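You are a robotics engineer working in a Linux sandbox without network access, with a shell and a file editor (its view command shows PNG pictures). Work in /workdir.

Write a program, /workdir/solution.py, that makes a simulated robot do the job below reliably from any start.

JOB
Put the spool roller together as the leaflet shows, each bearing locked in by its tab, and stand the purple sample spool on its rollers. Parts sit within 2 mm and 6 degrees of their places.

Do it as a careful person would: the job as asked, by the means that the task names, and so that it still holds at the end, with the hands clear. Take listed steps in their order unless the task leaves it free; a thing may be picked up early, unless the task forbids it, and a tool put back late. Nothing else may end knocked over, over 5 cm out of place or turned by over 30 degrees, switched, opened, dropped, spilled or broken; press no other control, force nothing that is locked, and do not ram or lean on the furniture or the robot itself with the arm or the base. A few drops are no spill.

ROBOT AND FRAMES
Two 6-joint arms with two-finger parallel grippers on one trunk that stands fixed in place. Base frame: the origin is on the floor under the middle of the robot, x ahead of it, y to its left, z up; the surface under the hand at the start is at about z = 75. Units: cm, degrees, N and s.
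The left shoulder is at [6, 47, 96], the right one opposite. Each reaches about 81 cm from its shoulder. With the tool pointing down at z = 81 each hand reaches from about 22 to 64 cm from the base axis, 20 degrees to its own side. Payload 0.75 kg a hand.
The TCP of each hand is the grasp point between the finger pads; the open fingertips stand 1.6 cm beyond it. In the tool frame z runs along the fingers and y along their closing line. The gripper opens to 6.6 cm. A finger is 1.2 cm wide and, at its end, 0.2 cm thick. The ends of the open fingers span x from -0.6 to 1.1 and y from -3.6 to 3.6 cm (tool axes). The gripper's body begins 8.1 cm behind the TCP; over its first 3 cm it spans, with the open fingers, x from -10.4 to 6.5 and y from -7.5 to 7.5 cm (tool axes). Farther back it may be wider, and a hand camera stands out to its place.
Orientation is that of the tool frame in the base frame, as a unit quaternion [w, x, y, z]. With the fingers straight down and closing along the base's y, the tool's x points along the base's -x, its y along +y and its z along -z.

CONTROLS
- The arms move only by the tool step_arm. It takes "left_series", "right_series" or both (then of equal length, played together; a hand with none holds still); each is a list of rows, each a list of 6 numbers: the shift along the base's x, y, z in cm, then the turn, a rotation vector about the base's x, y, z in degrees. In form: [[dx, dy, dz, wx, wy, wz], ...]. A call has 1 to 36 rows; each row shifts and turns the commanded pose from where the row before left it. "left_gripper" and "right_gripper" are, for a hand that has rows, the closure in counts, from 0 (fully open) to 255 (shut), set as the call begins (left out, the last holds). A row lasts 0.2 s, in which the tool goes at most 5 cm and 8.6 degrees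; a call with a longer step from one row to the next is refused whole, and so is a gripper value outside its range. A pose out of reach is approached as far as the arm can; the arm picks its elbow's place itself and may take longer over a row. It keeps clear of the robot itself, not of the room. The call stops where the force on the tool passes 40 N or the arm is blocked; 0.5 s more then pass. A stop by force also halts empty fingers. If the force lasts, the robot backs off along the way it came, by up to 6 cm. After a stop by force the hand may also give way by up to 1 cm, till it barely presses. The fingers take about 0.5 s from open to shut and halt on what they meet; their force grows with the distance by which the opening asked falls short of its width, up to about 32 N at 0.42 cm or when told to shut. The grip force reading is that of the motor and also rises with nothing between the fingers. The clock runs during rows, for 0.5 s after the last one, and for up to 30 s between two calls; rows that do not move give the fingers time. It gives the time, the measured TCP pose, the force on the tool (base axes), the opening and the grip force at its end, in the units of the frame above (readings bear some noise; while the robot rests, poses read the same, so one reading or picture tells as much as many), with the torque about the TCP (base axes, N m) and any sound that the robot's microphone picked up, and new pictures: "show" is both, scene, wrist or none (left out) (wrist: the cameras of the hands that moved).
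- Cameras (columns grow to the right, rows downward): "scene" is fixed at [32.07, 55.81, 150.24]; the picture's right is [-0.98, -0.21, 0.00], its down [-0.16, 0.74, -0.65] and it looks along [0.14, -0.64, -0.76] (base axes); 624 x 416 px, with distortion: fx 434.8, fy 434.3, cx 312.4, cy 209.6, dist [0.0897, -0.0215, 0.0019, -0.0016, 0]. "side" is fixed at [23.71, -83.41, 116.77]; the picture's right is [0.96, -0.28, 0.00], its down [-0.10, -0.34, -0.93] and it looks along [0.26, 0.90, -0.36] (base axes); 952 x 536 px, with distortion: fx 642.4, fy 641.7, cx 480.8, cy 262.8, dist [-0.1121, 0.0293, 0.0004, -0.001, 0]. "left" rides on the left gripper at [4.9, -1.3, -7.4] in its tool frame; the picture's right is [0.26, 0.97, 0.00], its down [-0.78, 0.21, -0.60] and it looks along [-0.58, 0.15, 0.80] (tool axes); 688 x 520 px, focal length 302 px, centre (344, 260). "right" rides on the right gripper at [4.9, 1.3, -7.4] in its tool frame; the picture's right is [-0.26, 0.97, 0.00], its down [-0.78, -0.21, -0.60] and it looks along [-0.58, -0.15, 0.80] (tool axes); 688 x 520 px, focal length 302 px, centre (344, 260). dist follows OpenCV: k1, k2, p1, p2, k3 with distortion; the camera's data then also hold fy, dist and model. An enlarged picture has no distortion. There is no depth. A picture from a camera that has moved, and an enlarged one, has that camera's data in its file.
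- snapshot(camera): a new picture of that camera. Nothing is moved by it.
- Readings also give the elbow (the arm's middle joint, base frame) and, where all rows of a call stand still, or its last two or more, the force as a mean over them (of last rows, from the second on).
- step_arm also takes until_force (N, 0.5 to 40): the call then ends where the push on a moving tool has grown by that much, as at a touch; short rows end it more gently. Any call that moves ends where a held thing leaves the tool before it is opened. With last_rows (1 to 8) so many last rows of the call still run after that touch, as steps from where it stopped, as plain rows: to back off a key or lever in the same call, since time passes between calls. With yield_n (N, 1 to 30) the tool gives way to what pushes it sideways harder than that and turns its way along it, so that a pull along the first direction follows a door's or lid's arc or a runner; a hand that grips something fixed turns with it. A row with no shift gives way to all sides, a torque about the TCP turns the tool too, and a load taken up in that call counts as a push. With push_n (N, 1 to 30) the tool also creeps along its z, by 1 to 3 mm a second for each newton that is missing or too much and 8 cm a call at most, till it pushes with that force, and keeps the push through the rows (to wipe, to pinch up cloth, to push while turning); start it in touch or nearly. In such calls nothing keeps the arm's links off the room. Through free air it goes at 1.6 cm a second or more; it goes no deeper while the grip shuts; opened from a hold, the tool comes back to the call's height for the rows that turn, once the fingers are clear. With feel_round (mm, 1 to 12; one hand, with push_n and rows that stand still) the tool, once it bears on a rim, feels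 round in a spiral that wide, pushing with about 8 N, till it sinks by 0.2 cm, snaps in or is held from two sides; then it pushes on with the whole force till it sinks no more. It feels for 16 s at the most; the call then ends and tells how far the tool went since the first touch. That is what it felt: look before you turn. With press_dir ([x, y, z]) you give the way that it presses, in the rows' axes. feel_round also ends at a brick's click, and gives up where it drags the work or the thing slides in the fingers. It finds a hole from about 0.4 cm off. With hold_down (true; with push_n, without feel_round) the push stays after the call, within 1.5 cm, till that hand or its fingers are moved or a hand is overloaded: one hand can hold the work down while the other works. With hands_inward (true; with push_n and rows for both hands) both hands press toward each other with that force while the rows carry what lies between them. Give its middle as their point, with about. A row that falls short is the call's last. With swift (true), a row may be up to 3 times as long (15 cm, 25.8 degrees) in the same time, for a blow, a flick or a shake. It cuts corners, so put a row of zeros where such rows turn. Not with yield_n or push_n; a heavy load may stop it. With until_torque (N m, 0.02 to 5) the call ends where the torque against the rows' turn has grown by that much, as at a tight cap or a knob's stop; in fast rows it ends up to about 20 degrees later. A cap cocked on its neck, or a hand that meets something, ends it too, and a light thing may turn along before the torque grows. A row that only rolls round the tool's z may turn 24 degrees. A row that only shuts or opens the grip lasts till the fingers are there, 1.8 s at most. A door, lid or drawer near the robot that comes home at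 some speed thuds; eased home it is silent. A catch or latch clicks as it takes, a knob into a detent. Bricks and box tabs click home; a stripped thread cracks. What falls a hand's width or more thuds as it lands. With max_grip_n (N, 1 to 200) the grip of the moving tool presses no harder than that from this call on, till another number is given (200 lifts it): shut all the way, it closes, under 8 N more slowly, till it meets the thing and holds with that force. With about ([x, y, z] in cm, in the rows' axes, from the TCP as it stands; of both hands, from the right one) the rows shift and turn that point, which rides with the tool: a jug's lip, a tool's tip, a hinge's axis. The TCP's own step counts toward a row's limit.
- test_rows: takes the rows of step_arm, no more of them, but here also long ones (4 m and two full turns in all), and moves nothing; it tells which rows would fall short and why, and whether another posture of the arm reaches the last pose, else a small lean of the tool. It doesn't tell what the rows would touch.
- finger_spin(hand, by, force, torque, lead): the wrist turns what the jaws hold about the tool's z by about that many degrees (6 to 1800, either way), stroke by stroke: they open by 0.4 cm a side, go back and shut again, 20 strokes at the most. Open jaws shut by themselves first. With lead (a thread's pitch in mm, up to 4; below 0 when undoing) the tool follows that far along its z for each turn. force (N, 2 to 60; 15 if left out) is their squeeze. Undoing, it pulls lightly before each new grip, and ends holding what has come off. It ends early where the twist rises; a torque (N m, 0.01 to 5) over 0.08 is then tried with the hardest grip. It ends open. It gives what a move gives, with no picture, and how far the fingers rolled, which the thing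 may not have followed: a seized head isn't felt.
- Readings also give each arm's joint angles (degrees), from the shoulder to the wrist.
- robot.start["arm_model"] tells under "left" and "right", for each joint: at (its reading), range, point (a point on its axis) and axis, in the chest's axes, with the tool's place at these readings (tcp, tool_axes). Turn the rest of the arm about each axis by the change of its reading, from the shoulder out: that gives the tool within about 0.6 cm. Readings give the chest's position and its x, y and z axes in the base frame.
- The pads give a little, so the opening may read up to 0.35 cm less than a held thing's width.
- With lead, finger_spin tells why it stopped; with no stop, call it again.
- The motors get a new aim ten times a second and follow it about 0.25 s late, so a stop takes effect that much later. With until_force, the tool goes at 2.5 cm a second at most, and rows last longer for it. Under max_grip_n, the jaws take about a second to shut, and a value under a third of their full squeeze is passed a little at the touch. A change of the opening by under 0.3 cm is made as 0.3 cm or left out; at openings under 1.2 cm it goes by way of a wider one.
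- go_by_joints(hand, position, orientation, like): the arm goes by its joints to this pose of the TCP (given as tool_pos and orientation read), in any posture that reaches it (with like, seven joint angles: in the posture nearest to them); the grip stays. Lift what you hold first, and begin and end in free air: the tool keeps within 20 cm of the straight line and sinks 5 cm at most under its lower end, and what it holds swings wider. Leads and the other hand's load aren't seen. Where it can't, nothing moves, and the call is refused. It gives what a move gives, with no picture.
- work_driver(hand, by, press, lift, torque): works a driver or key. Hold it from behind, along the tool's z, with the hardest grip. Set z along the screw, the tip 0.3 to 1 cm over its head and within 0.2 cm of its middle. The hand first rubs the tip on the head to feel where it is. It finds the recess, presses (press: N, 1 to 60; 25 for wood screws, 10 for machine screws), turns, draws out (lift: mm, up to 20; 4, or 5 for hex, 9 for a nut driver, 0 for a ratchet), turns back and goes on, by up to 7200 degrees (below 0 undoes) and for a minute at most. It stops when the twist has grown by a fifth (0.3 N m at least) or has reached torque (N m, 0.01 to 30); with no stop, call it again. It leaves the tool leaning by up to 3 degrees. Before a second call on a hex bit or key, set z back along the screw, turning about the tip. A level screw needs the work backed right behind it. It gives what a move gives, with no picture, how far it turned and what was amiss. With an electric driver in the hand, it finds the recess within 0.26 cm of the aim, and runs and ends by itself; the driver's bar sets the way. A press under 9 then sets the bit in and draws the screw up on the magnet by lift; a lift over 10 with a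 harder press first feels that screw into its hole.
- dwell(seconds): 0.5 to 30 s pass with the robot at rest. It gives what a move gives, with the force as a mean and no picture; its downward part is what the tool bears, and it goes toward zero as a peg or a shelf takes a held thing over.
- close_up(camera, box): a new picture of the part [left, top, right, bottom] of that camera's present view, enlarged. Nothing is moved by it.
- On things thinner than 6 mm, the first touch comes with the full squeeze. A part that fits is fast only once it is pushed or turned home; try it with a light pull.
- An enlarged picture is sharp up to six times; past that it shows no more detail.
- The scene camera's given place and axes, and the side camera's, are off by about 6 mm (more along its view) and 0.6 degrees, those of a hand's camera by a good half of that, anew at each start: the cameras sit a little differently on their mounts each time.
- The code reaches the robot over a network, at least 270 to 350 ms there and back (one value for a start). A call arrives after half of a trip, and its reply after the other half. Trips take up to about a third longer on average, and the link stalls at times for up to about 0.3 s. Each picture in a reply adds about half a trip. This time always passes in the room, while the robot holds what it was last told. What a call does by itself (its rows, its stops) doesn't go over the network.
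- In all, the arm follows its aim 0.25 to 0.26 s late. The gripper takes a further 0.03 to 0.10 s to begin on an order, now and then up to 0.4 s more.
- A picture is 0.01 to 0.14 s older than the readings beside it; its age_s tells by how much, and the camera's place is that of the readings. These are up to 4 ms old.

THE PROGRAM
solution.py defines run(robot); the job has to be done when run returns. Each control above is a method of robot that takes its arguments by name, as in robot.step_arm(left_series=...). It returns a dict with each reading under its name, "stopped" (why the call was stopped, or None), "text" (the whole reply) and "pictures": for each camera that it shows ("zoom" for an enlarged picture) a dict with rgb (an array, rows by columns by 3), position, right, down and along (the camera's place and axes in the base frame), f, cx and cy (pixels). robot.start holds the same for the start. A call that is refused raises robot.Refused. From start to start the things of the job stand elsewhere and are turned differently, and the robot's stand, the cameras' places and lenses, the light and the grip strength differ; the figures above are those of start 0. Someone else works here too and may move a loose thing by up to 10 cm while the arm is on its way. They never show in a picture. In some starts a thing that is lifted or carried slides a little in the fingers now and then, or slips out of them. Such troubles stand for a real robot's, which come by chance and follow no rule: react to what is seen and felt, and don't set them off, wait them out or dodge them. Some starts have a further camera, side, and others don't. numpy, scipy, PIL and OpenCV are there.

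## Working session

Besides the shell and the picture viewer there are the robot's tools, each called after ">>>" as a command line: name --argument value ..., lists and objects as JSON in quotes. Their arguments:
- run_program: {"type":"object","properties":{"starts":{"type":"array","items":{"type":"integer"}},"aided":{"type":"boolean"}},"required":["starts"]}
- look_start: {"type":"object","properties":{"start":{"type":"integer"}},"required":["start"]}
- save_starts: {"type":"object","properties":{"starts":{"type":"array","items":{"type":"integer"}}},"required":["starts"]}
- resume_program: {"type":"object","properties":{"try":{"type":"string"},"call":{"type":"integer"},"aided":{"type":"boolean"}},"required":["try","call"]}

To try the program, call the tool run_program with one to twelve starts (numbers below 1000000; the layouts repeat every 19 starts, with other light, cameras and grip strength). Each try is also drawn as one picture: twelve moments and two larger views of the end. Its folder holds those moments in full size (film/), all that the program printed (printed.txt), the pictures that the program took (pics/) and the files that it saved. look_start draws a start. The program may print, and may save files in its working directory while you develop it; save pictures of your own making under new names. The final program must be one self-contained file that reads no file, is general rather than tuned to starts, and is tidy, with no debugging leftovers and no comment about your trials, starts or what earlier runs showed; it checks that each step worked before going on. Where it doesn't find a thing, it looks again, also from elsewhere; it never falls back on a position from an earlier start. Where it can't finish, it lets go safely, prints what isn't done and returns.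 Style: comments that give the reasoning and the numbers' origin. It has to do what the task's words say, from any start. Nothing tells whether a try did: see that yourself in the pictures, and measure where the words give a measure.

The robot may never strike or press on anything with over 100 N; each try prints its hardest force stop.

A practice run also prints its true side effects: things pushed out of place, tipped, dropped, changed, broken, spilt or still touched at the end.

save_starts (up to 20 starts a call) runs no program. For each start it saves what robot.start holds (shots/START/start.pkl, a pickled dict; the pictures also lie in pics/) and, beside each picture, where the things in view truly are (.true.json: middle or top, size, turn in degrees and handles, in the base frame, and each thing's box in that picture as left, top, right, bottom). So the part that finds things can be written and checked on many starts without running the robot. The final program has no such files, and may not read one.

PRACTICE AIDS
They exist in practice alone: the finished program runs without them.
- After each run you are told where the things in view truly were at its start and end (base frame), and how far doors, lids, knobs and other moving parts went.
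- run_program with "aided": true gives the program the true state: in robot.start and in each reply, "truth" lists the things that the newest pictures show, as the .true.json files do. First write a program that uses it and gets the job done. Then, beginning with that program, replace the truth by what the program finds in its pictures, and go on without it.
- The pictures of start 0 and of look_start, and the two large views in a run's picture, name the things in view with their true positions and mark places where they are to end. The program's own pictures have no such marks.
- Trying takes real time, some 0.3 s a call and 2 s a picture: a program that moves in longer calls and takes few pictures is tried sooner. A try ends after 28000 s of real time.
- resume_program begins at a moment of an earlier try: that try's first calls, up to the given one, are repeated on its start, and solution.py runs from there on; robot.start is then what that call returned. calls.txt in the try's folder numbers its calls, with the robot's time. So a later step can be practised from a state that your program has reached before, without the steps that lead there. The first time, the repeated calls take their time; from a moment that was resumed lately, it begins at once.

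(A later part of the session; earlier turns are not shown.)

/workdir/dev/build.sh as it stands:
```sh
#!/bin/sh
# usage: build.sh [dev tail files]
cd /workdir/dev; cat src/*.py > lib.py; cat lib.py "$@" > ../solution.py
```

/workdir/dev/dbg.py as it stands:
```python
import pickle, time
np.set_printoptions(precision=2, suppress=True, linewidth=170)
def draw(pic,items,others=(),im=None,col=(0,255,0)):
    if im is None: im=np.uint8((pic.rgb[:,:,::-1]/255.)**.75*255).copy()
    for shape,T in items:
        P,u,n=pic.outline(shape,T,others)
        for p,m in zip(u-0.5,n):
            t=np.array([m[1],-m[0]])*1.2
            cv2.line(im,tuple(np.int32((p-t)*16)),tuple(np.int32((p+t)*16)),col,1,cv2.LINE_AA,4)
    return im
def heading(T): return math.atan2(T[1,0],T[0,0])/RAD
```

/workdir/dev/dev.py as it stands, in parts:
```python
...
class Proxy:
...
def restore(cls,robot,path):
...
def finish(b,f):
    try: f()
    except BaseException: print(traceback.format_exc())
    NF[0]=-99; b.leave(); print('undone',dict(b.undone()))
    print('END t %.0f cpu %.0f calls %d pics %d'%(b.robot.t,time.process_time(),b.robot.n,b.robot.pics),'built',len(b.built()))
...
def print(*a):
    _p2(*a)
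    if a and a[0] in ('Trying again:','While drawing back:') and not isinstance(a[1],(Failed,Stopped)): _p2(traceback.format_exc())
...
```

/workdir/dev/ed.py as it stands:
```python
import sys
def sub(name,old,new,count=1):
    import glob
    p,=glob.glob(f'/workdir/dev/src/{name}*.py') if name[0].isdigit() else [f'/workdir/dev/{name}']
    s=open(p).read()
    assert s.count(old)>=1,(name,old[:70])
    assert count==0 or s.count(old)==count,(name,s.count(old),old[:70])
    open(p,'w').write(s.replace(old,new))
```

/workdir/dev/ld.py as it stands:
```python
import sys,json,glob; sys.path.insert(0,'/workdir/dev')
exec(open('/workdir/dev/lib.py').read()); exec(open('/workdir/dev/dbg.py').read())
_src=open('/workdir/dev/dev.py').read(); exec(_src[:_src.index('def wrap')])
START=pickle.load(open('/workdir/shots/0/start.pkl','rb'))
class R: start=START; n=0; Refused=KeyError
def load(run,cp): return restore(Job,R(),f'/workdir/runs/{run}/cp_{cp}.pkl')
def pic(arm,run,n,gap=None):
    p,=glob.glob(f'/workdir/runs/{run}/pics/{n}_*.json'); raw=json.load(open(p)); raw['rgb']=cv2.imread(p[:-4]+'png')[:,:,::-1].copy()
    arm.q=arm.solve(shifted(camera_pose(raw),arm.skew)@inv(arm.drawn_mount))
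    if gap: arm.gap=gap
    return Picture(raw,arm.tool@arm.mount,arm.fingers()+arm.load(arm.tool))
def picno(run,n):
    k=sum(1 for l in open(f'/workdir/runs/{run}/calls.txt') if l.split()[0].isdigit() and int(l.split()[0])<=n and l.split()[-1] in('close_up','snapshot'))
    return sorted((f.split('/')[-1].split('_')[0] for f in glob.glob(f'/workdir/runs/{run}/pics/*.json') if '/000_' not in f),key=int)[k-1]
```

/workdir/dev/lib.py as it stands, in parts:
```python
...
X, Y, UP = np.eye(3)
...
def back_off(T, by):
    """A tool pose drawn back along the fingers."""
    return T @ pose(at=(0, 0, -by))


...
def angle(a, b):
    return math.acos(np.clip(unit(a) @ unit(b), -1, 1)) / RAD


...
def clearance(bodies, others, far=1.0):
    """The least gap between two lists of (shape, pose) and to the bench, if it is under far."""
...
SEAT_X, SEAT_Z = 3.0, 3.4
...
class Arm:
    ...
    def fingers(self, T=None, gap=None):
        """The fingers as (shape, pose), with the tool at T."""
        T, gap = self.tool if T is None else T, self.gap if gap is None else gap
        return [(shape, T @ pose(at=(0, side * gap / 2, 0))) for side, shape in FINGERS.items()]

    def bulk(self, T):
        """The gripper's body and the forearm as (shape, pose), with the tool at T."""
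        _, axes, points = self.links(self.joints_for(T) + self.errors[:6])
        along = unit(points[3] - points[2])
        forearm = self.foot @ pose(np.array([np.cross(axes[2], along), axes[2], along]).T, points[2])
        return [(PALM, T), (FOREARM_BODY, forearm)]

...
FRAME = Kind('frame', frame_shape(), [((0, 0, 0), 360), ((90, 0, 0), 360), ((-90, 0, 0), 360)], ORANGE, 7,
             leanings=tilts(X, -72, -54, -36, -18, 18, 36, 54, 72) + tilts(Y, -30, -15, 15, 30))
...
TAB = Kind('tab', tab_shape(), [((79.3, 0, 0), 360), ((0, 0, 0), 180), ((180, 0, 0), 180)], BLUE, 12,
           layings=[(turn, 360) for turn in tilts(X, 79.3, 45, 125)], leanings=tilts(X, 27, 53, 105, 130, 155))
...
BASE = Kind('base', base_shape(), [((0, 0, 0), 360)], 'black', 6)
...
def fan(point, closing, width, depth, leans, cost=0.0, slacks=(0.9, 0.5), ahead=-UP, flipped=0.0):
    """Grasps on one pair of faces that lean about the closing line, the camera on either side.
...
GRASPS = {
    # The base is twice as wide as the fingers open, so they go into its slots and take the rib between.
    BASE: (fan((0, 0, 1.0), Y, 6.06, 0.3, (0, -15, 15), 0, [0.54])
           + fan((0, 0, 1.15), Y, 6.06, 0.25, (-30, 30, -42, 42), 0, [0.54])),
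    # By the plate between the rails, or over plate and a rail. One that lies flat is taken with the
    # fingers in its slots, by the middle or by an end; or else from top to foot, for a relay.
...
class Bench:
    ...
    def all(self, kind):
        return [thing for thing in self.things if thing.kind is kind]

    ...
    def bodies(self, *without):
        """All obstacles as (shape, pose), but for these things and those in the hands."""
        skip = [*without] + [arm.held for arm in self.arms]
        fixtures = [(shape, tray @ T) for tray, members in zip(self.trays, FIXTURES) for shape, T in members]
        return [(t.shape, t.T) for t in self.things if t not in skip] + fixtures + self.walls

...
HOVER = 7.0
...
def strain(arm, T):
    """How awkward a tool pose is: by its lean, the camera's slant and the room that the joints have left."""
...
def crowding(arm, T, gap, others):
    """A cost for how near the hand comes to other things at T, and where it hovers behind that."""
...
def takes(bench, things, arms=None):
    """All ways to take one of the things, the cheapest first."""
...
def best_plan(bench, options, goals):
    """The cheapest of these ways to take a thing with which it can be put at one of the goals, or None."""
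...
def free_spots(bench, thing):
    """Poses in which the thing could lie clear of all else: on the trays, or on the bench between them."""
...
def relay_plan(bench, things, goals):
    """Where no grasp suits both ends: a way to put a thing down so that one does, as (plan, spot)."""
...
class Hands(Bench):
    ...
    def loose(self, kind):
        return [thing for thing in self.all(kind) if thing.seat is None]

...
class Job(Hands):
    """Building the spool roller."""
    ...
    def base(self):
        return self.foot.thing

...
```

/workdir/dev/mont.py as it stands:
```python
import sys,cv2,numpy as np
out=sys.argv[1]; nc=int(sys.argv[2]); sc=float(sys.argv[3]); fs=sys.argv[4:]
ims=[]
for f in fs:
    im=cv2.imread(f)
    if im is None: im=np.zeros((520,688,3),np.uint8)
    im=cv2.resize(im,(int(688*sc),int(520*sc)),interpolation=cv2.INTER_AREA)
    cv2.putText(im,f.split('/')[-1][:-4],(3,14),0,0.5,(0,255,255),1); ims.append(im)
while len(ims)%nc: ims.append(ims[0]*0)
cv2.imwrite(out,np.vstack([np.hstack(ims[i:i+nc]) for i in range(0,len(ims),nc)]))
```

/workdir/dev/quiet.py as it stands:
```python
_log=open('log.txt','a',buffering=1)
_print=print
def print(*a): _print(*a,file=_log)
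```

```bash
cd /workdir/runs; grep -h " sits .* \(False\|None\)" 0[345]*/log.txt | sed 's/  */ /g; s/\[ /[/g' | cut -c1-150 | head -60; cd 051_start214; grep -n "CHAOS\|Trying\|SHOVE\|shoved\|== CP" log.txt | sed 's/  */ /g' | head -40; ls cp_*
```

```text
 sits 440 left bearing None [0. -1.27 0.01 -0.64 0. -0.52] out 0.16 sp 0.77 sh 0.96 vw 0.27 col 1.00 p088_sits
 sits 700 left guide False [0.02 -0.01 0.02 0.1 -1.19 -4.7 ] sp 0.09 sh 0.55 vw 0.78 col 0.88 p134_sits
 sits 611 left guide False [0. -0. -0.01 0.08 -0.89 6. ] sp 0.10 sh 0.70 vw 0.79 col 0.98 p121_sits
 sits 719 left guide False [0.03 -0.01 -0. -0.1 -1.92 -6.6 ] sp 0.11 sh 0.62 vw 0.78 col 0.86 p138_sits
 sits 235 right frame False [-0.18 0.02 0.06 0.76 -0.8 -0.18] sp 0.13 sh 0.63 vw 0.98 col 0.74 p045_sits
 sits 346 left roller False [-0.04 0.03 0.04 -1.94 -0. -0.27] sp 0.00 sh 0.64 vw 0.93 col 0.93 p069_sits
 sits 459 left bearing None [-0. -1.27 0.01 -0.59 0. -0.39] out 0.15 sp 0.81 sh 0.95 vw 0.27 col 1.00 p090_sits
 sits 726 left guide False [-0.01 0.01 0. 0.32 -0.57 5.14] sp 0.09 sh 0.69 vw 0.80 col 0.97 p153_sits
 sits 503 left bearing None [-0. -1.26 0. -0.6 0. -0.59] out 0.15 sp 0.74 sh 0.94 vw 0.27 col 1.00 p095_sits
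 sits 630 left guide False [0.04 -0. -0.01 -0.25 -1.65 4.99] sp 0.12 sh 0.60 vw 0.79 col 0.98 p125_sits
 sits 670 left guide False [0.03 -0.01 0.02 0.13 -1.6 -4.02] sp 0.10 sh 0.61 vw 0.80 col 1.00 p125_sits
 sits 693 left guide False [0.04 -0.01 0.01 0.74 -2.37 -7.4 ] sp 0.15 sh 0.48 vw 0.77 col 0.96 p130_sits
 sits 782 right spool False [0.36 0.02 0.07 1.46 -0. -2.37] sp 0.00 sh 0.98 vw 0.99 col 0.64 p159_sits
 sits 788 left spool False [0.39 0.07 0.09 1.15 0. -2.65] sp 0.00 sh 0.96 vw 0.93 col 0.86 p161_sits
 sits 794 right spool False [0.5 0.07 0.11 1.48 0. -2.32] sp 0.00 sh 0.98 vw 0.96 col 0.66 p163_sits
 sits 800 left spool False [0.32 0.07 0.13 1.06 0. -2.37] sp 0.00 sh 0.98 vw 0.92 col 0.92 p165_sits
 sits 174 left frame False [-0.05 -0.02 0.11 0.22 -0.74 0.07] sp 0.18 sh 0.53 vw 0.87 col 0.89 p037_sits
 sits 297 right bearing False [0.02 -1.12 -0.08 39.99 -0.47 -1.3 ] out 1.45 sp 0.47 sh 0.56 vw 0.66 col 0.88 p063_sits
 sits 300 right bearing False [-0. -0.8 0.18 28.27 -0.87 3.84] out 1.45 sp 0.62 sh 0.59 vw 0.82 col 0.86 p065_sits
 sits 303 right bearing False [0.18 -0.84 0.3 36.8 0.36 -23.97] out 1.45 sp 0.57 sh 0.53 vw 0.62 col 1.00 p067_sits
 sits 306 right bearing False [0.27 -0.91 0.14 10.02 0.25 28.01] out 1.45 sp 0.86 sh 0.57 vw 0.75 col 0.89 p069_sits
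 sits 408 right bearing False [0. -1.15 -0.01 40. -0.06 -0.16] out 1.45 sp 0.56 sh 0.53 vw 0.68 col 0.88 p082_sits
 sits 411 right bearing False [-0.01 -0.63 -0.01 -19.97 0.54 21.99] out 1.45 sp 0.81 sh 0.51 vw 0.68 col 1.00 p084_sits
 sits 414 right bearing False [0.11 -1.02 0.01 24.99 -0.09 -0.4 ] out 1.45 sp 0.74 sh 0.48 vw 0.60 col 0.91 p086_sits
 sits 417 right bearing False [0.15 -0.95 0.03 10.01 0. -24.93] out 1.45 sp 0.79 sh 0.46 vw 0.66 col 0.89 p088_sits
 sits 781 left guide False [0.01 -0.01 0.02 -0.47 -1.21 3.96] sp 0.09 sh 0.59 vw 0.78 col 1.00 p151_sits
 sits 538 right tab False [-0. 0.09 0.02 -2.02 -3.18 2.69] sp 0.23 sh 0.34 vw 0.71 col 0.11 p101_sits
 sits 542 right tab False [0.05 0.1 -0.01 -1.18 -1.39 1.11] sp 0.00 sh 0.46 vw 0.66 col 0.00 p103_sits
 sits 545 right tab False [0.01 -0.02 -0. 0.36 2.53 1.16] sp 0.00 sh 0.35 vw 0.68 col 0.00 p105_sits
 sits 548 right tab False [0. 0.05 -0.02 -2.62 4.45 0.28] sp 0.00 sh 0.46 vw 0.67 col 0.00 p107_sits
 sits 667 left guide False [0.04 -0. -0.02 0.1 -1.39 5.19] sp 0.11 sh 0.64 vw 0.78 col 1.00 p130_sits
 sits 178 left frame False [-0.1 0.03 0.46 1.32 -7.67 -0.3 ] sp 0.08 sh 0.58 vw 0.91 col 0.94 p035_sits
 sits 630 left guide False [0.02 -0. -0.01 -0.18 -1.4 5.13] sp 0.10 sh 0.65 vw 0.79 col 0.98 p121_sits
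 sits 710 left guide False [0.01 -0.01 -0.03 0.03 -1.48 -6.06] sp 0.12 sh 0.62 vw 0.78 col 1.00 p139_sits
 sits 840 left guide False [0.04 0.02 -0. 0.21 -2.34 7.32] sp 0.15 sh 0.61 vw 0.84 col 1.00 p153_sits
 sits 273 left frame False [-0.02 0.01 0.44 1.95 2.09 -1.59] sp 0.12 sh 0.16 vw 0.93 col 0.03 p050_sits
 sits 276 left frame False [-0.04 -0.11 0.47 0.48 6.68 -3.23] sp 0.00 sh 0.17 vw 0.98 col 0.00 p052_sits
 sits 279 left frame False [-0.06 -0.1 0.56 4.62 -6.29 4.27] sp 0.01 sh 0.24 vw 0.94 col 0.00 p054_sits
 sits 936 right guide False [-0.3 0.09 0.08 0.19 6.32 -3.83] sp 0.09 sh 0.59 vw 0.81 col 0.83 p187_sits
 sits 518 left bearing None [-0. -1.27 0.01 -0.78 0. -0.93] out 0.15 sp 0.80 sh 0.97 vw 0.25 col 1.00 p095_sits
 sits 243 right frame False [0.01 -0.23 -0.03 -1.73 3.75 2.4 ] sp 0.15 sh 0.26 vw 0.85 col 0.33 p050_sits
 sits 247 left frame False [-0. 0.03 0.48 -1.79 -9.04 1.95] sp 0.00 sh 0.14 vw 0.98 col 0.00 p052_sits
 sits 250 left frame False [-0.04 -0.05 0.49 1.22 5.51 -2.37] sp 0.00 sh 0.18 vw 0.98 col 0.00 p054_sits
 sits 253 left frame False [-0.01 -0.09 0.51 5.1 -8.15 5.34] sp 0.00 sh 0.21 vw 0.94 col 0.00 p056_sits
 sits 749 left bearing False [-0.21 0.15 -0.4 -5.25 -82.88 -146.56] out 0.18 sp 0.56 sh 0.46 vw 0.67 col 0.69 p139_sits
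 sits 752 left bearing None [0.21 -0.86 -0.4 74.97 -35.14 -145.98] out 0.18 sp 0.95 sh 0.99 vw 0.02 col 0.00 p141_sits
 sits 756 left bearing False [0.07 -0.52 0.45 83.96 27.44 144.31] out 0.18 sp 0.84 sh 0.89 vw 0.04 col 0.00 p143_sits
 sits 1094 left guide False [0.03 0.01 -0. -0.05 -1.88 5.77] sp 0.13 sh 0.49 vw 0.84 col 1.00 p191_sits
1:== CP 0 get_ready t 0 cpu 1 pics 0
56:== CP 98 place_base t 250 cpu 32 pics 53
65:CHAOS drop 112 right base 2 2 [ 37.87 -12.24 77.98]
67:Trying again: chaos: the held thing left the tool
74:== CP 118 place_base t 288 cpu 35 pics 58
75:== CP 118 build_in frame t 288 cpu 35 pics 58
82:CHAOS drop 133 right frame 12 22 [42.55 -8.73 81.77]
84:Trying again: chaos: the held thing left the tool
90:== CP 139 build_in frame t 333 cpu 40 pics 63
109:== CP 168 build_in frame t 393 cpu 42 pics 70
115:CHAOS drop 179 right frame 4 24 [ 41.98 -26.97 84.54]
117:Trying again: chaos: the held thing left the tool
123:== CP 185 build_in frame t 428 cpu 47 pics 75
124: SHOVE 185 frame [ 41.06 -21.24 76.26] up [0. 1. 0.]
133: shoved [ 40.99 -21.4 76.26] up [0. 1. 0.]
134: SHOVE 201 frame [ 40.99 -21.4 76.26] up [0. 1. 0.]
143: shoved [ 40.8 -21.38 76.26] up [0. 1. 0.]
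144: SHOVE 215 frame [ 40.8 -21.38 76.26] up [0. 1. 0.]
153: shoved [ 39.14 -21.93 76.25] up [0. 1. 0.]
154: SHOVE 230 frame [ 39.14 -21.93 76.25] up [0. 1. 0.]
163: shoved [ 38.99 -21.6 76.26] up [0. 1. 0.]
164: SHOVE 244 frame [ 38.99 -21.6 76.26] up [0. 1. 0.]
173: shoved [ 37.73 -22.04 76.26] up [0. 1. 0.]
174: SHOVE 259 frame [ 37.73 -22.04 76.26] up [0. 1. 0.]
183: shoved [ 37.71 -22.05 76.26] up [0. 1. 0.]
184: SHOVE 273 frame [ 37.71 -22.05 76.26] up [0. 1. 0.]
193: shoved [ 38.1 -22.19 76.25] up [0. 1. 0.]
194: SHOVE 290 frame [ 38.1 -22.19 76.25] up [0. 1. 0.]
203: shoved [ 38.08 -22.2 76.25] up [0. 1. 0.]
204:Trying again: the frame does not come to lie handily
206:== CP 304 build_in frame t 700 cpu 93 pics 107
208: SHOVE 305 frame [ 38.08 -22.2 76.25] up [0. 1. 0.]
217: shoved [ 38.01 -22.4 76.25] up [0. 1. 0.]
218: SHOVE 322 frame [ 38.01 -22.4 76.25] up [0. 1. 0.]
227: shoved [ 39.77 -22.19 76.25] up [0. 1. 0.]
228: SHOVE 338 frame [ 39.77 -22.19 76.25] up [0. 1. 0.]
237: shoved [ 39.59 -21.73 76.26] up [0. 1. 0.]
238: SHOVE 353 frame [ 39.59 -21.73 76.26] up [0. 1. 0.]
247: shoved [ 39.08 -22.34 76.25] up [0. 1. 0.]
248: SHOVE 369 frame [ 39.08 -22.34 76.25] up [0. 1. 0.]
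cp_0.pkl
cp_118.pkl
cp_139.pkl
cp_168.pkl
cp_185.pkl
cp_304.pkl
cp_432.pkl
cp_556.pkl
cp_683.pkl
cp_98.pkl
```

```bash
cd /workdir/dev; cat > t4.py <<'E'
from ld import *
b=load('051_start214',185); b.foot.thing=b.all(BASE)[0]
f=b.loose(FRAME)[0]
print('frame',f.centre,np.round(f.T[:3,:3],2).tolist(),'base',b.base.T[:3,3],heading(b.base.T),'trays',[(t[:3,3],round(heading(t))) for t in b.trays])
oth=b.bodies(f)
for arm in b.arms:
  rows=[]
  for g in GRASPS[FRAME]:
    T=f.T@g.pose
    if T[2,2]>-0.45: continue
    s=strain(arm,T); c=crowding(arm,T,g.gap,oth)
    back=back_off(T,HOVER)
    rows.append((round(s+c),round(s,1),round(c,1),g.width,g.cost,round(angle(T[:3,2],-UP)),np.round(T[:3,2],2).tolist(),round(clearance(arm.fingers(T,g.gap),oth,2),2),round(clearance(arm.bulk(T),oth,2),2)))
  print(arm.name)
  for r in sorted(rows)[:12]: print('  ',r)
tk=takes(b,[f]); print(len(tk),[(round(t.cost,1),t.arm.name,t.grasp.width) for t in tk])
print(len(free_spots(b,f)))
E
OMP_NUM_THREADS=1 python3 t4.py; cd ../runs/051_start214; ls p0[45]*.jpg | tr '\n' ' '; sed -n 115,134p log.txt | sed 's/  */ /g' | cut -c1-150
```

```text
frame [ 41.06 -21.24  76.26] [[-1.0, 0.0, 0.0], [0.0, -0.0, 1.0], [0.0, 1.0, 0.0]] base [ 37.65 -12.12  75.  ] 0.19287687938922582 trays [(array([43.89,  0.49, 75.4 ]), -1), (array([ 41.38, -28.  ,  75.4 ]), -177)]
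left
   (282, np.float64(144.3), np.float64(137.8), 1.78, 6.0, 60, [-0.0, -0.86, -0.5], np.float64(-0.02), np.float64(-3.47))
   (284, np.float64(143.1), np.float64(140.5), 1.78, 6.0, 60, [-0.0, -0.86, -0.5], np.float64(-0.02), np.float64(-0.63))
   (319, np.float64(185.6), np.float64(133.7), 1.78, 6.0, 45, [-0.0, -0.71, -0.71], np.float64(-0.01), np.float64(-0.24))
   (335, np.float64(199.4), np.float64(135.9), 1.78, 6.0, 45, [-0.0, -0.71, -0.71], np.float64(-0.02), np.float64(0.78))
   (396, 256.8, np.float64(139.1), 5.17, 4.0, 45, [-0.0, -0.71, -0.71], np.float64(-0.02), np.float64(-0.28))
   (398, np.float64(252.0), np.float64(145.8), 5.17, 4.0, 60, [-0.0, -0.86, -0.5], np.float64(-0.03), np.float64(-0.64))
   (400, np.float64(256.7), np.float64(143.1), 5.17, 4.0, 60, [-0.0, -0.86, -0.5], np.float64(-0.03), np.float64(-3.47))
   (425, 284.0, np.float64(141.3), 5.17, 4.0, 45, [-0.0, -0.71, -0.71], np.float64(-0.03), np.float64(0.65))
   (443, 297.3, np.float64(145.5), 1.78, 6.0, 60, [-0.0, -0.86, -0.5], np.float64(-0.03), np.float64(-3.48))
   (458, 310.1, np.float64(148.2), 1.78, 6.0, 60, [-0.0, -0.86, -0.5], np.float64(-0.04), np.float64(-0.65))
   (589, 447.2, np.float64(141.4), 1.78, 6.0, 45, [-0.0, -0.71, -0.71], np.float64(-0.03), np.float64(-0.33))
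   (617, 473.3, np.float64(143.6), 1.78, 6.0, 45, [-0.0, -0.71, -0.71], np.float64(-0.03), np.float64(0.6))
right
   (137, np.float64(2.9), np.float64(133.7), 1.78, 6.0, 45, [-0.0, -0.71, -0.71], np.float64(-0.01), np.float64(-0.24))
   (138, np.float64(2.1), np.float64(136.3), 5.0, 7.0, 25, [0.42, 0.0, -0.91], np.float64(-0.02), np.float64(1.76))
   (140, np.float64(4.2), np.float64(135.9), 1.78, 6.0, 45, [-0.0, -0.71, -0.71], np.float64(-0.02), np.float64(0.78))
   (141, np.float64(0.6), np.float64(140.8), 5.0, 5.5, 0, [-0.0, 0.0, -1.0], np.float64(-0.03), 2)
   (143, np.float64(4.3), np.float64(139.1), 5.17, 4.0, 45, [-0.0, -0.71, -0.71], np.float64(-0.02), np.float64(-0.28))
   (146, np.float64(5.2), np.float64(141.3), 5.17, 4.0, 45, [-0.0, -0.71, -0.71], np.float64(-0.03), np.float64(0.65))
   (150, np.float64(9.8), np.float64(140.5), 1.78, 6.0, 60, [-0.0, -0.86, -0.5], np.float64(-0.02), np.float64(-0.63))
   (171, np.float64(2.0), np.float64(169.3), 5.0, 5.5, 25, [0.42, 0.0, -0.91], np.float64(-0.07), np.float64(1.76))
   (181, np.float64(0.6), np.float64(180.1), 5.0, 7.0, 0, [-0.0, 0.0, -1.0], np.float64(-0.09), 2)
   (204, np.float64(0.6), np.float64(203.2), 5.0, 5.5, 0, [-0.0, 0.0, -1.0], np.float64(-0.13), 2)
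   (204, np.float64(1.3), np.float64(202.8), 5.0, 7.0, 25, [-0.42, 0.0, -0.91], np.float64(-0.12), 2)
   (210, np.float64(1.9), np.float64(208.1), 5.0, 7.0, 25, [0.42, 0.0, -0.91], np.float64(-0.13), np.float64(1.76))
0 []
245
p040_rec_frame_y.jpg p041_rec_frame_y.jpg p042_rec_frame_y.jpg p043_rec_frame_y.jpg p044_rec_frame_y.jpg p045_rec_frame_y.jpg p046_rec_frame_y.jpg p047_rec_frame_y.jpg p048_rec_frame_y.jpg p049_rec_frame_y.jpg p050_rec_frame_y.jpg p051_rec_frame_y.jpg p052_rec_frame_y.jpg p053_rec_frame_y.jpg p054_rec_frame_y.jpg p055_rec_frame_y.jpg p056_rec_frame_y.jpg p057_rec_frame_y.jpg p058_rec_frame_y.jpg p059_rec_frame_y.jpg CHAOS drop 179 right frame 4 24 [ 41.98 -26.97 84.54]
 shut 0.00
Trying again: chaos: the held thing left the tool
 recover 181 [(0.0, array([ -0.45, 1.9 , -6.59, 0.14, 0.01, -18.1 ]))]
 FIND AGAIN frame [ 41.98 -26.88 77.9 ]
 recognise right frame YES [ 41.05 -21.26 76.29] sp 0.00 sh 0.97 vw 0.95 col 1.00 p033_rec_frame_y
 scan right [ 41.98 -26.88 76. ] t 428 cpu 47 []
 FOUND frame [ 41.06 -21.24 76.26] up [0. 1. 0.] yaw 180
== CP 185 build_in frame t 428 cpu 47 pics 75
 SHOVE 185 frame [ 41.06 -21.24 76.26] up [0. 1. 0.]
 FIND AGAIN frame [ 41.06 -21.24 76.26]
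 recognise right frame YES [ 41.06 -21.26 76.24] sp 0.02 sh 0.96 vw 0.99 col 1.00 p034_rec_frame_y
 scan right [ 41.06 -21.24 76. ] t 434 cpu 50 []
 FOUND frame [ 41.06 -21.26 76.26] up [0. 1. 0.] yaw 180
 FIND AGAIN frame [ 41.06 -21.26 76.26]
 recognise right frame YES [ 40.99 -21.4 76.26] sp 0.00 sh 0.95 vw 0.98 col 1.00 p035_rec_frame_y
 scan right [ 41.06 -21.26 76. ] t 468 cpu 54 []
 FOUND frame [ 40.99 -21.4 76.26] up [0. 1. 0.] yaw 179
 shoved [ 40.99 -21.4 76.26] up [0. 1. 0.]
 SHOVE 201 frame [ 40.99 -21.4 76.26] up [0. 1. 0.]
```

```bash
cd /workdir/runs/051_start214; python3 ../../dev/mont.py /tmp/m.png 2 1.0 p033_rec_frame_y.jpg p034_rec_frame_y.jpg p041_rec_frame_y.jpg p049_rec_frame_y.jpg; cd ../../dev; cat src/20_shapes.py | sed -n 150,381p
```

```text
class Group:
    """Several (shape, pose) as one rigid shape, to be fitted to a picture together."""

    face = None

    def __init__(self, members):
        self.members = members
        skin = np.vstack([carry(T, shape.skin) for shape, T in members])
        self.centre = (skin.min(0) + skin.max(0)) / 2
        self.radius = np.linalg.norm(skin - self.centre, axis=1).max()

    def edges(self, eye):
        found = []
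        for shape, T in self.members:
            points, tangents, outward = shape.edges(carry(inv(T), eye))
            found.append((carry(T, points), tangents @ T[:3, :3].T, outward @ T[:3, :3].T))
        return map(np.concatenate, zip(*found))

    def hides(self, eye, points):
        return np.any([shape.hides(carry(inv(T), eye), carry(inv(T), points)) for shape, T in self.members], axis=0)


def clearance(bodies, others, far=1.0):
    """The least gap between two lists of (shape, pose) and to the bench, if it is under far."""
    for shape, T in bodies:
        middle = carry(T, shape.centre)
        if middle[2] - shape.radius < TABLE + far:
            far = min(far, (shape.skin @ T[2, :3]).min() + T[2, 3] - TABLE)
        for other, U in others:
            if far > 0 and norm(carry(U, other.centre) - middle) < shape.radius + other.radius + far:
                between = inv(U) @ T
                far = other.nearest(carry(between, shape.skin), far)
                far = shape.nearest(carry(inv(between), other.skin), far)
    return far


# ------------------------------------------------------------------ The kit, its trays and the hand
# The bench's height is given. All other sizes were measured on enlarged pictures of the things,
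# to about 0.2 mm; the bearing is a standard 608 (22 x 8 x 7 mm).

TABLE, TRAY_FLOOR = 75.0, 75.4
# A frame's bearing seats: this far to either side of its middle, and this high over its foot.
SEAT_X, SEAT_Z = 3.0, 3.4
# On the base: the slots' distance from the middle, the heights of their floor and of its top, the guide's hole.
SLOT_Y, SLOT_FLOOR, BASE_TOP, HOLE_X = 3.65, 0.4, 1.3, -5.64


def frame_shape():
    """Origin under the middle of the plate; x along it, y toward the housings, z up."""
    s = Shape(0.25)
    t = 0.567
    s.box(-5.2, 5.2, -t, t, 0, 1.4)
    for m in (-1, 1):
        c, seat = m * SEAT_X, (SEAT_Z, m * SEAT_X)
        pocket = drum('y', seat, 1.12, t - 0.72, 3)
        for k, end in ((m, m * 5.2), (-m, 0)):
            # On either side of the stub's slot: the plate, and the post and lip of a rail for the tab.
            s.prism('y', [(1.4, end), (5, end), (5, c + k * 0.587), (4.8, c + k * 0.417), (1.4, c + k * 0.417)],
                    -t, t, cut=pocket)
            s.box(c + k * 1.525, c + k * 1.9, t, 1.189, 2.8, 4.98)
            s.box(c + k * 1.213, c + k * 1.525, 0.93, 1.189, 2.8, 4.98)
            s.line((c + k * 0.934, t, 2.8), (c + k * 0.934, 1.937, 2.8))
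        # The plate under that slot, and the cradle before the pocket.
        s.box(c - 0.417, c + 0.417, -t, t, 1.4, 2.98, cut=pocket)
        s.box(c - 1.9, c + 1.9, t, 1.937, 1.9, 2.8, cut=drum('y', seat, 1.11, t - 0.01, 3))
        for radius, y in ((1.12, t), (1.12, t - 0.72), (1.11, 1.937)):
            s.circle('y', seat, radius, y)
    return s.done()


def tab_shape():
    """Origin under the middle of the blade; x along its width, z up to the head, whose edges are rounded."""
    s = Shape(0.15)
    s.prism('x', [(-0.1, 0), (0.1, 0), (0.15, 0.13), (0.15, 2.4), (-0.15, 2.4), (-0.15, 0.13)], -1.5, 1.5)
    r = 0.1
    low, high = np.array([-1.1, -0.6, 2.4]) + r, np.array([1.1, 0.6, 3.6]) - r
    for axis, (a, b, c) in AXES.items():
        grown = np.eye(3)[c] * r
        s.box(*np.c_[low - grown, high + grown].ravel(), edges=False)
        for centre in itertools.product((low[a], high[a]), (low[b], high[b])):
            s.cylinder(axis, centre, r, low[c], high[c], rims=False)
    return s.done()


def bearing_shape():
    """A bearing about the y axis, with the rims of its red seals."""
    s = Shape(0.15)
    s.face = Y
    s.cylinder('y', (0, 0), 1.1, -0.35, 0.35, cut=drum('y', (0, 0), 0.4, -1, 1))
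    for y, radius in itertools.product((-0.35, 0.35), (0.4, 0.6, 0.925)):
        s.circle('y', (0, 0), radius, y, drawn=True)
    return s.done()


def roller_shape():
    """Body, flanges and stubs about the y axis."""
    s = Shape(0.2)
    s.cylinder('y', (0, 0), 0.9, -2.7, 2.7)
    for m in (-1, 1):
        s.cylinder('y', (0, 0), 1.3, m * 2.7, m * 3.0)
        s.cylinder('y', (0, 0), 0.39, m * 3.0, m * 4.15)
    return s.done()


def guide_shape():
    """Origin under the post; the ring's axis lies along x."""
    s = Shape(0.15)
    s.box(-0.5, 0.5, -0.6, 0.6, 0, 2.9)
    s.cylinder('x', (0, 3.6), 1.0, -0.5, 0.5, cut=drum('x', (0, 3.6), 0.45, -1, 1))
    for x in (-0.5, 0.5):
        s.circle('x', (0, 3.6), 0.45, x)
    return s.done()


def base_shape():
    """Origin under the middle; the slots run along x, and the square hole lies at -x."""
    s = Shape(0.3)
    s.box(-6.6, 6.6, -6.5, 6.5, 0, SLOT_FLOOR, edges=False)
    for m in (-1, 1):
        for y0, y1 in ((0.62, 3.03), (4.27, 6.5)):
            s.box(-6.6, 6.6, m * y0, m * y1, 0, BASE_TOP, edges=False)
        for k in (-1, 1):
            s.box(k * 5.24, k * 6.6, m * 3.03, m * 4.27, 0, BASE_TOP, edges=False)
            s.line((k * 5.24, m * 3.03, BASE_TOP), (k * 5.24, m * 4.27, BASE_TOP))
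            s.line((-5.24, m * (SLOT_Y + k * 0.62), BASE_TOP), (5.24, m * (SLOT_Y + k * 0.62), BASE_TOP))
        s.box(m * 6.6, HOLE_X + m * 0.52, -0.62, 0.62, 0, BASE_TOP, edges=False)
        s.line((HOLE_X - 0.52, m * 0.62, BASE_TOP), (HOLE_X + 0.52, m * 0.62, BASE_TOP))
        s.line((HOLE_X + m * 0.52, -0.62, BASE_TOP), (HOLE_X + m * 0.52, 0.62, BASE_TOP))
        # The outer edges end short of the rounded corners.
        for z in (0, BASE_TOP):
            s.line((m * 6.6, -5.9, z), (m * 6.6, 5.9, z), drawn=True)
            s.line((-6, m * 6.5, z), (6, m * 6.5, z), drawn=True)
    return s.done()


def spool_shape():
    """Flanges and wound filament about the y axis."""
    s = Shape(0.5)
    hub = drum('y', (0, 0), 2.7, -4, 4)
    s.cylinder('y', (0, 0), 5.7, -2.21, 2.21, cut=hub)
    for m in (-1, 1):
        s.cylinder('y', (0, 0), 6.6, m * 2.21, m * 2.5, cut=hub)
        s.circle('y', (0, 0), 2.7, m * 2.5)
    return s.done()


def rails_shape(inner, outer, half_length, height):
    """Two low rails along y, on which a round part lies."""
    s = Shape(0.25)
    for m in (-1, 1):
        s.box(m * inner, m * outer, -half_length, half_length, 0, height)
    return s.done()


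def holder_shape(half_x, half_y, wall, height):
    """A low wall round the place of a part on a tray."""
    s = Shape(0.25)
    for m in (-1, 1):
        s.box(-half_x - wall, half_x + wall, m * half_y, m * (half_y + wall), 0, height)
        s.box(m * half_x, m * (half_x + wall), -half_y, half_y, 0, height)
    return s.done()


def tray_shape():
    """Origin in the middle of the tray's floor."""
    s = holder_shape(9.5, 16.0, 0.5, 0.9)
    s.box(-10, 10, -16.5, 16.5, -0.4, 0, edges=False)
    return s


# Cross-sections of a finger in the tool's axes, from the tip back: z, x from and to, y from and to.
# Its inner face leans, so the tip touches first.
FINGER = [(1.6, -0.145, 0.85, 0, 0.155), (-2.5, -1.65, 1.64, 0.4, 2.0),
          (-3.6, -2.6, 2.6, 0.5, 3.1), (-8.1, -2.7, 2.7, 0.9, 3.6)]


def finger_sections(side, gap=0.0):
    """The corners of those cross-sections, for the finger on one side."""
    return [np.array([(x1, y0, z), (x0, y0, z), (x0, y1, z), (x1, y1, z)]) * [1, side, 1] + [0, side * gap / 2, 0]
            for z, x0, x1, y0, y1 in FINGER]


def finger_shape(side):
    s = Shape(0.2)
    sections = finger_sections(side)
    s.loft(*sections[:2])
    s.spacing = 1.0
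    s.loft(np.vstack(sections[1:3]), sections[3], edges=False)
    for i, k in itertools.product(range(4), (2, 3)):
        s.line(sections[k][i], sections[k][i - 1], drawn=True)
        s.line(sections[k][i], sections[k - 1][i], drawn=True)
    return s.done()


def fingertips_shape(gap):
    """The ends of both fingers, whose straight edges show where the camera sits."""
    s = Shape(0.15)
    for side in (-1, 1):
        tip, middle = finger_sections(side, gap)[:2]
        s.loft(tip, middle, edges=False)
        for i in range(4):
            s.line(tip[i - 1], tip[i], drawn=True)
            s.line(tip[i], tip[i] + 0.7 * (middle[i] - tip[i]), drawn=True)
    return s.done()


def palm_shape():
    """The fingers' rail, the camera, the motor and the wrist: a cross within the body's given spans."""
    s = Shape(0.8)
    s.box(-2.4, 2.4, -7.6, 7.6, -10.4, -7.7)
    s.box(2.4, 6.6, -2.5, 2.5, -9.9, -7.1)
    s.box(-10.8, 3, -2.7, 2.7, -14.4, -9.9)
    s.box(-4, 4, -4, 4, -24, -14.4)
    return s.done()


def block(*bounds):
    s = Shape(2.0)
    s.box(*bounds)
    return s.done()


FINGERS = {side: finger_shape(side) for side in (-1, 1)}
PALM = palm_shape()
FOREARM_BODY = block(-3, 3, -3, 3, 0, 30)
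# The beam that carries the arms, grown by the 2 cm that the robot keeps from itself.
TRUNK = block(0, 17.5, -60, 60, 70, 84.5)
# The leaflet and other people's things stand at the back of the bench; x counts from the trays' middles.
CLUTTER = block(20, 24, -60, 60, TABLE, 100)
```

View /tmp/m.png

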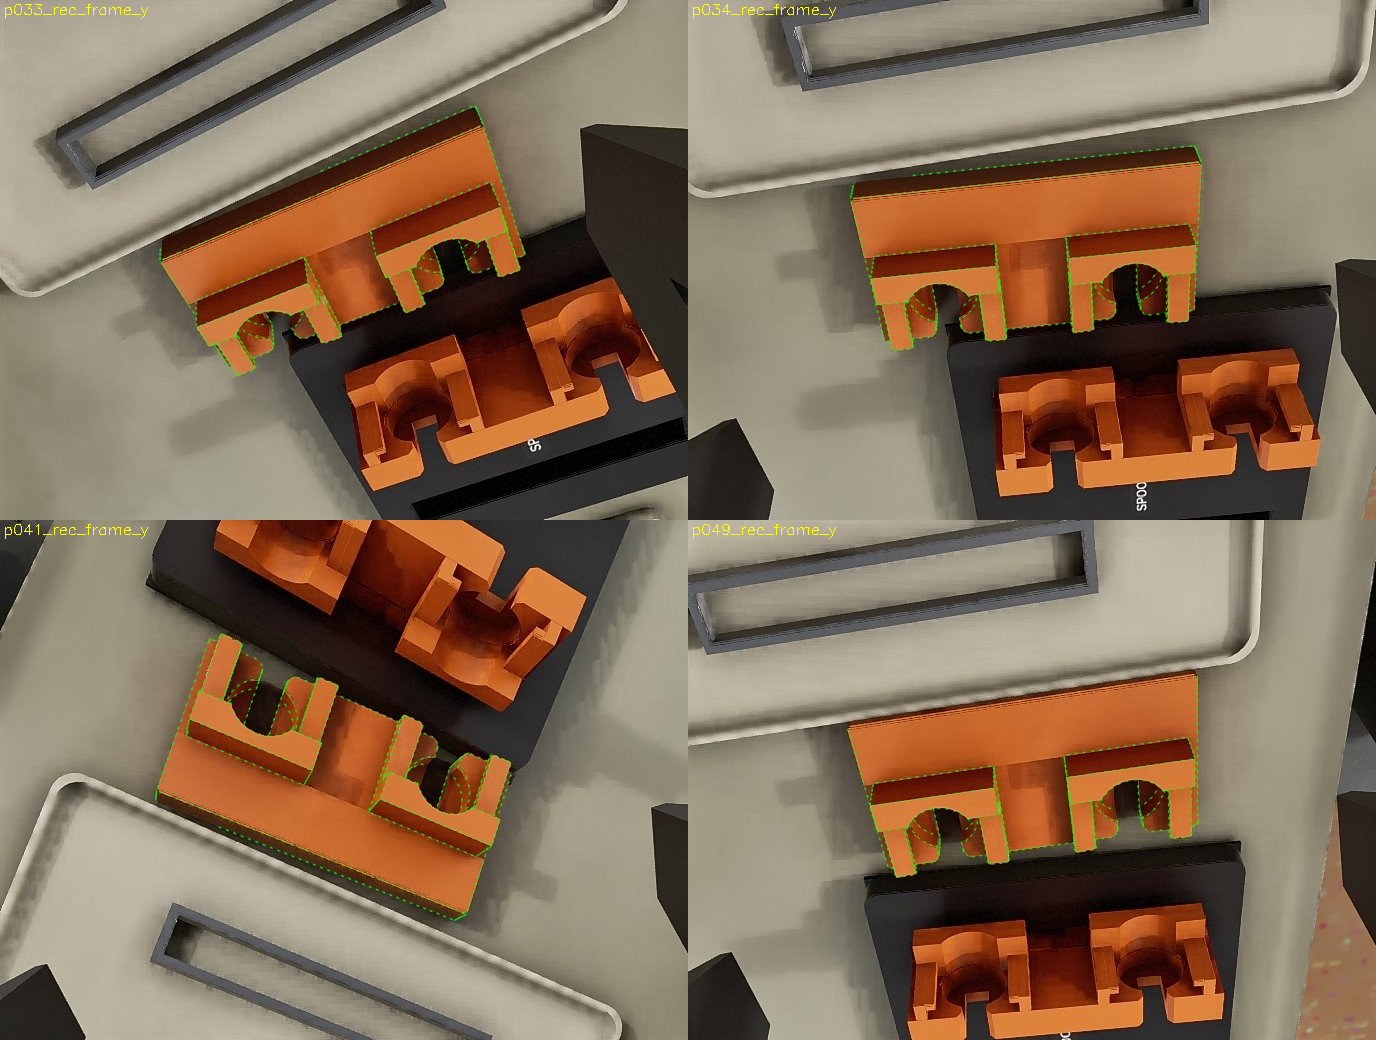

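```bash
cd /workdir/dev; cat > /tmp/e2.py <<'E'
from ed import sub
sub('50','''    # By the plate between the rails, or over plate and a rail. One that lies flat is taken with the
    # fingers in its slots, by the middle or by an end; or else from top to foot, for a relay.
''','''    # By the plate between the rails, or over plate and a rail. One that lies flat is taken with the fingers
    # in its slots, by the middle or by an end; or else, for a relay, from top to foot or by a cradle's ends.
''')
sub('50','''(-25, 0, 25), 4 + abs(x), ahead=m * Y)]),
''','''(-25, 0, 25), 4 + abs(x), ahead=m * Y)]
            + [g for x in (-SEAT_X, SEAT_X) for g in fan((x, 1.55, 2.35), X, 3.8, 0.35, (-65, -90, -115), 8, [0.9])]),
''')
E
PYTHONPATH=. python3 /tmp/e2.py; ./build.sh; python3 lint.py; awk 'length>120' lib.py; cat e26.py; cat > t4.py <<'E'
from ld import *
import time
b=load('051_start214',185); b.foot.thing=b.all(BASE)[0]
f=b.loose(FRAME)[0]
goals=[b.base.T@p.T for p in b.groups[0] if not p.thing]
t=time.time()
tk=takes(b,[f]); print(len(tk),[(round(t.cost,1),t.arm.name,t.grasp.width) for t in tk])
print(best_plan(b,tk,goals))
p,s=relay_plan(b,[f],goals); print(p and (p.cost,p.arm.name,p.grasp.width),s,time.time()-t)
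E
OMP_NUM_THREADS=1 python3 t4.py
```

```text
undefined set()
attrs set()
unused ['run'] []
def run(robot):
    b=restore(Job,Proxy(robot),'/workdir/runs/042_start152/cp_459.pkl')
    for a in b.arms: a.read(robot.start) if 0 else None
    step=Job.next_step
    Job.next_step=lambda self: None if sum(p.kind is BEARING and bool(p.thing) for p in self.places)==4 else step(self)
    finish(b,b.work)
10 [(np.float64(8.7), 'right', 3.8), (np.float64(8.7), 'right', 3.8), (np.float64(9.1), 'right', 3.8), (np.float64(9.2), 'right', 3.8), (np.float64(9.4), 'right', 3.8), (np.float64(9.4), 'right', 3.8), (np.float64(9.7), 'right', 3.8), (np.float64(9.7), 'right', 3.8), (np.float64(9.9), 'right', 3.8), (np.float64(9.9), 'right', 3.8)]
None
None None 7.174797534942627
```

```bash
cd /workdir/dev; sed -i 's/X, 3.8, 0.35, (-65, -90, -115), 8, \[0.9\])\]),/X, 3.8, 0.35, (-50, -75, -105), 8, [0.9])]),/' src/50_kinds.py; ./build.sh; cat >> t4.py <<'E'
t=time.time()
p,s=relay_plan(b,[f],[T for T in free_spots(b,f) if T[2,2]>0.99]); print(p and (p.cost,p.arm.name,p.grasp.width),s,time.time()-t)
E
OMP_NUM_THREADS=1 python3 t4.py
```

```text
8 [(np.float64(8.9), 'right', 3.8), (np.float64(8.9), 'right', 3.8), (np.float64(8.9), 'right', 3.8), (np.float64(9.0), 'right', 3.8), (np.float64(9.3), 'right', 3.8), (np.float64(9.3), 'right', 3.8), (np.float64(9.4), 'right', 3.8), (np.float64(9.4), 'right', 3.8)]
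None
(np.float64(26.750531532636465), 'right', 3.8) [[ -1.    -0.     0.    37.65]
 [  0.    -0.     1.   -12.62]
 [  0.     1.     0.    76.87]
 [  0.     0.     0.     1.  ]] 9.190835237503052
(np.float64(24.95466390478816), 'right', 3.8) [[ -1.    -0.     0.    39.16]
 [  0.    -0.     1.   -45.63]
 [  0.     1.     0.    75.97]
 [  0.     0.     0.     1.  ]] 4.784939289093018
```

```bash
cd /workdir/dev; cat > e28.py <<'E'
def run(robot):
    t=robot.start['t']
    if t<600:
        b=restore(Job,Proxy(robot),'/workdir/runs/051_start214/cp_185.pkl')
        step=Job.next_step
        Job.next_step=lambda self: None if sum(p.kind is FRAME and bool(p.thing) for p in self.places)==2 else step(self)
    else:
        b=restore(Job,Proxy(robot),'/workdir/runs/051_start213/cp_670.pkl')
        for p in b.places:
            if p.kind is TAB and not p.thing: p.barred=True
        step=Job.next_step
        Job.next_step=lambda self: None if sum(p.kind is TAB and bool(p.thing) for p in self.places)==4 else step(self)
    finish(b,b.work)
E
./build.sh dbg.py quiet.py dev.py e28.py
```

```text
(no output)
```

>>> resume_program --try "051_start214" --call 185

```text
start 214: the program ran to its end; ended at 567 s after 63 calls; force stops 0; side effects: none; picture: runs/052_start214/film.png
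truly, at the start (base frame, cm): roller base middle [41.5, -13.9, 75.7], turned -107.0 degrees; side frame middle [43.7, 0.8, 77.9], turned 89.0 degrees; roller middle [50.0, 9.0, 76.7], turned -91.0 degrees; small bearing middle [38.7, 6.2, 76.5], turned -91.0 degrees; locking tab middle [38.4, 11.0, 77.2], turned -91.0 degrees; small bearing middle [43.7, 6.1, 76.5], turned -91.0 degrees; locking tab middle [43.9, 10.9, 77.2], turned -91.0 degrees; side frame middle [41.0, -29.1, 77.9], turned -87.0 degrees; roller middle [47.6, -37.2, 76.7], turned -87.0 degrees; small bearing middle [36.2, -34.7, 76.5], turned -87.0 degrees; locking tab middle [36.0, -39.5, 77.2], turned -87.0 degrees; small bearing middle [41.2, -34.4, 76.5], turned -87.0 degrees; locking tab middle [41.5, -39.2, 77.2], turned -87.0 degrees; filament guide middle [44.1, 21.1, 77.7], turned -91.0 degrees; sample spool middle [42.1, -50.2, 82.0], turned -87.0 degrees; roller tray middle [43.9, 13.1, 75.6], turned -91.0 degrees
truly, at the end (base frame, cm): roller base middle [37.9, -12.4, 75.7], turned -90.0 degrees; side frame middle [37.9, -16.7, 77.9], turned -90.0 degrees; roller middle [50.0, 8.9, 76.7], turned -91.0 degrees; small bearing middle [38.7, 6.2, 76.5], turned -91.0 degrees; locking tab middle [38.3, 11.0, 77.2], turned -91.0 degrees; small bearing middle [43.7, 6.1, 76.5], turned -91.0 degrees; locking tab middle [43.8, 10.9, 77.2], turned -91.0 degrees; side frame middle [37.8, -8.1, 77.9], turned 91.0 degrees; roller middle [47.6, -37.2, 76.7], turned -87.0 degrees; small bearing middle [36.2, -34.7, 76.5], turned -87.0 degrees; locking tab middle [36.0, -39.5, 77.2], turned -87.0 degrees; small bearing middle [41.2, -34.4, 76.5], turned -87.0 degrees; locking tab middle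 [41.5, -39.2, 77.2], turned -87.0 degrees; filament guide middle [44.0, 21.1, 77.7], turned -91.0 degrees; sample spool middle [42.1, -50.2, 82.0], turned -87.0 degrees; spool tray middle [41.6, -41.4, 75.6], turned -87.0 degrees
```

>>> resume_program --try "051_start213" --call 670

```text
start 213: the program ran to its end; ended at 1690 s after 97 calls; force stops 0; side effects: none; picture: runs/053_start213/film.png
truly, at the start (base frame, cm): roller base middle [45.1, -7.2, 75.7], turned 81.0 degrees; side frame middle [45.9, 6.6, 77.9], turned 93.0 degrees; roller middle [51.7, 15.3, 76.7], turned -87.0 degrees; small bearing middle [40.7, 11.7, 76.5], turned -87.0 degrees; locking tab middle [39.9, 16.5, 77.2], turned -87.0 degrees; small bearing middle [45.7, 12.0, 76.5], turned -87.0 degrees; locking tab middle [45.4, 16.8, 77.2], turned -87.0 degrees; side frame middle [48.1, -25.0, 77.9], turned -93.0 degrees; roller middle [55.9, -32.1, 76.7], turned -83.0 degrees; small bearing middle [42.8, -30.1, 76.5], turned -93.0 degrees; locking tab middle [41.5, -38.6, 75.9], turned -63.0 degrees; small bearing middle [49.7, -33.0, 76.5], turned -144.0 degrees; locking tab middle [46.3, -39.2, 75.9], turned 132.0 degrees; filament guide middle [44.9, 27.0, 77.7], turned -87.0 degrees; sample spool middle [47.0, -46.1, 82.0], turned -93.0 degrees; roller tray middle [45.3, 19.0, 75.6], turned -87.0 degrees
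truly, at the end (base frame, cm): roller base middle [41.9, -7.2, 75.7], turned -90.0 degrees; side frame middle [41.9, -2.9, 77.9], turned 90.0 degrees; roller middle [38.9, -7.1, 78.8], turned -90.0 degrees; small bearing middle [44.9, -3.4, 78.8], turned -90.0 degrees; locking tab middle [44.9, -2.9, 80.0], turned -90.0 degrees; small bearing middle [38.9, -3.4, 78.8], turned -90.0 degrees; locking tab middle [38.9, -2.8, 80.0], turned -90.0 degrees; side frame middle [41.9, -11.5, 77.9], turned -90.0 degrees; roller middle [44.9, -7.2, 78.8], turned 90.0 degrees; small bearing middle [38.9, -11.0, 78.8], turned 90.0 degrees; locking tab middle [44.9, -11.5, 80.0], turned 90.0 degrees; small bearing middle [44.9, -11.0, 78.8], turned 90.0 degrees; locking tab middle [38.9, -11.6, 80.0], turned -90.0 degrees; filament guide middle [45.0, 26.9, 77.7], turned -87.0 degrees; sample spool middle [47.0, -46.1, 82.0], turned -93.0 degrees; spool tray middle [47.4, -37.3, 75.6], turned -93.0 degrees
```

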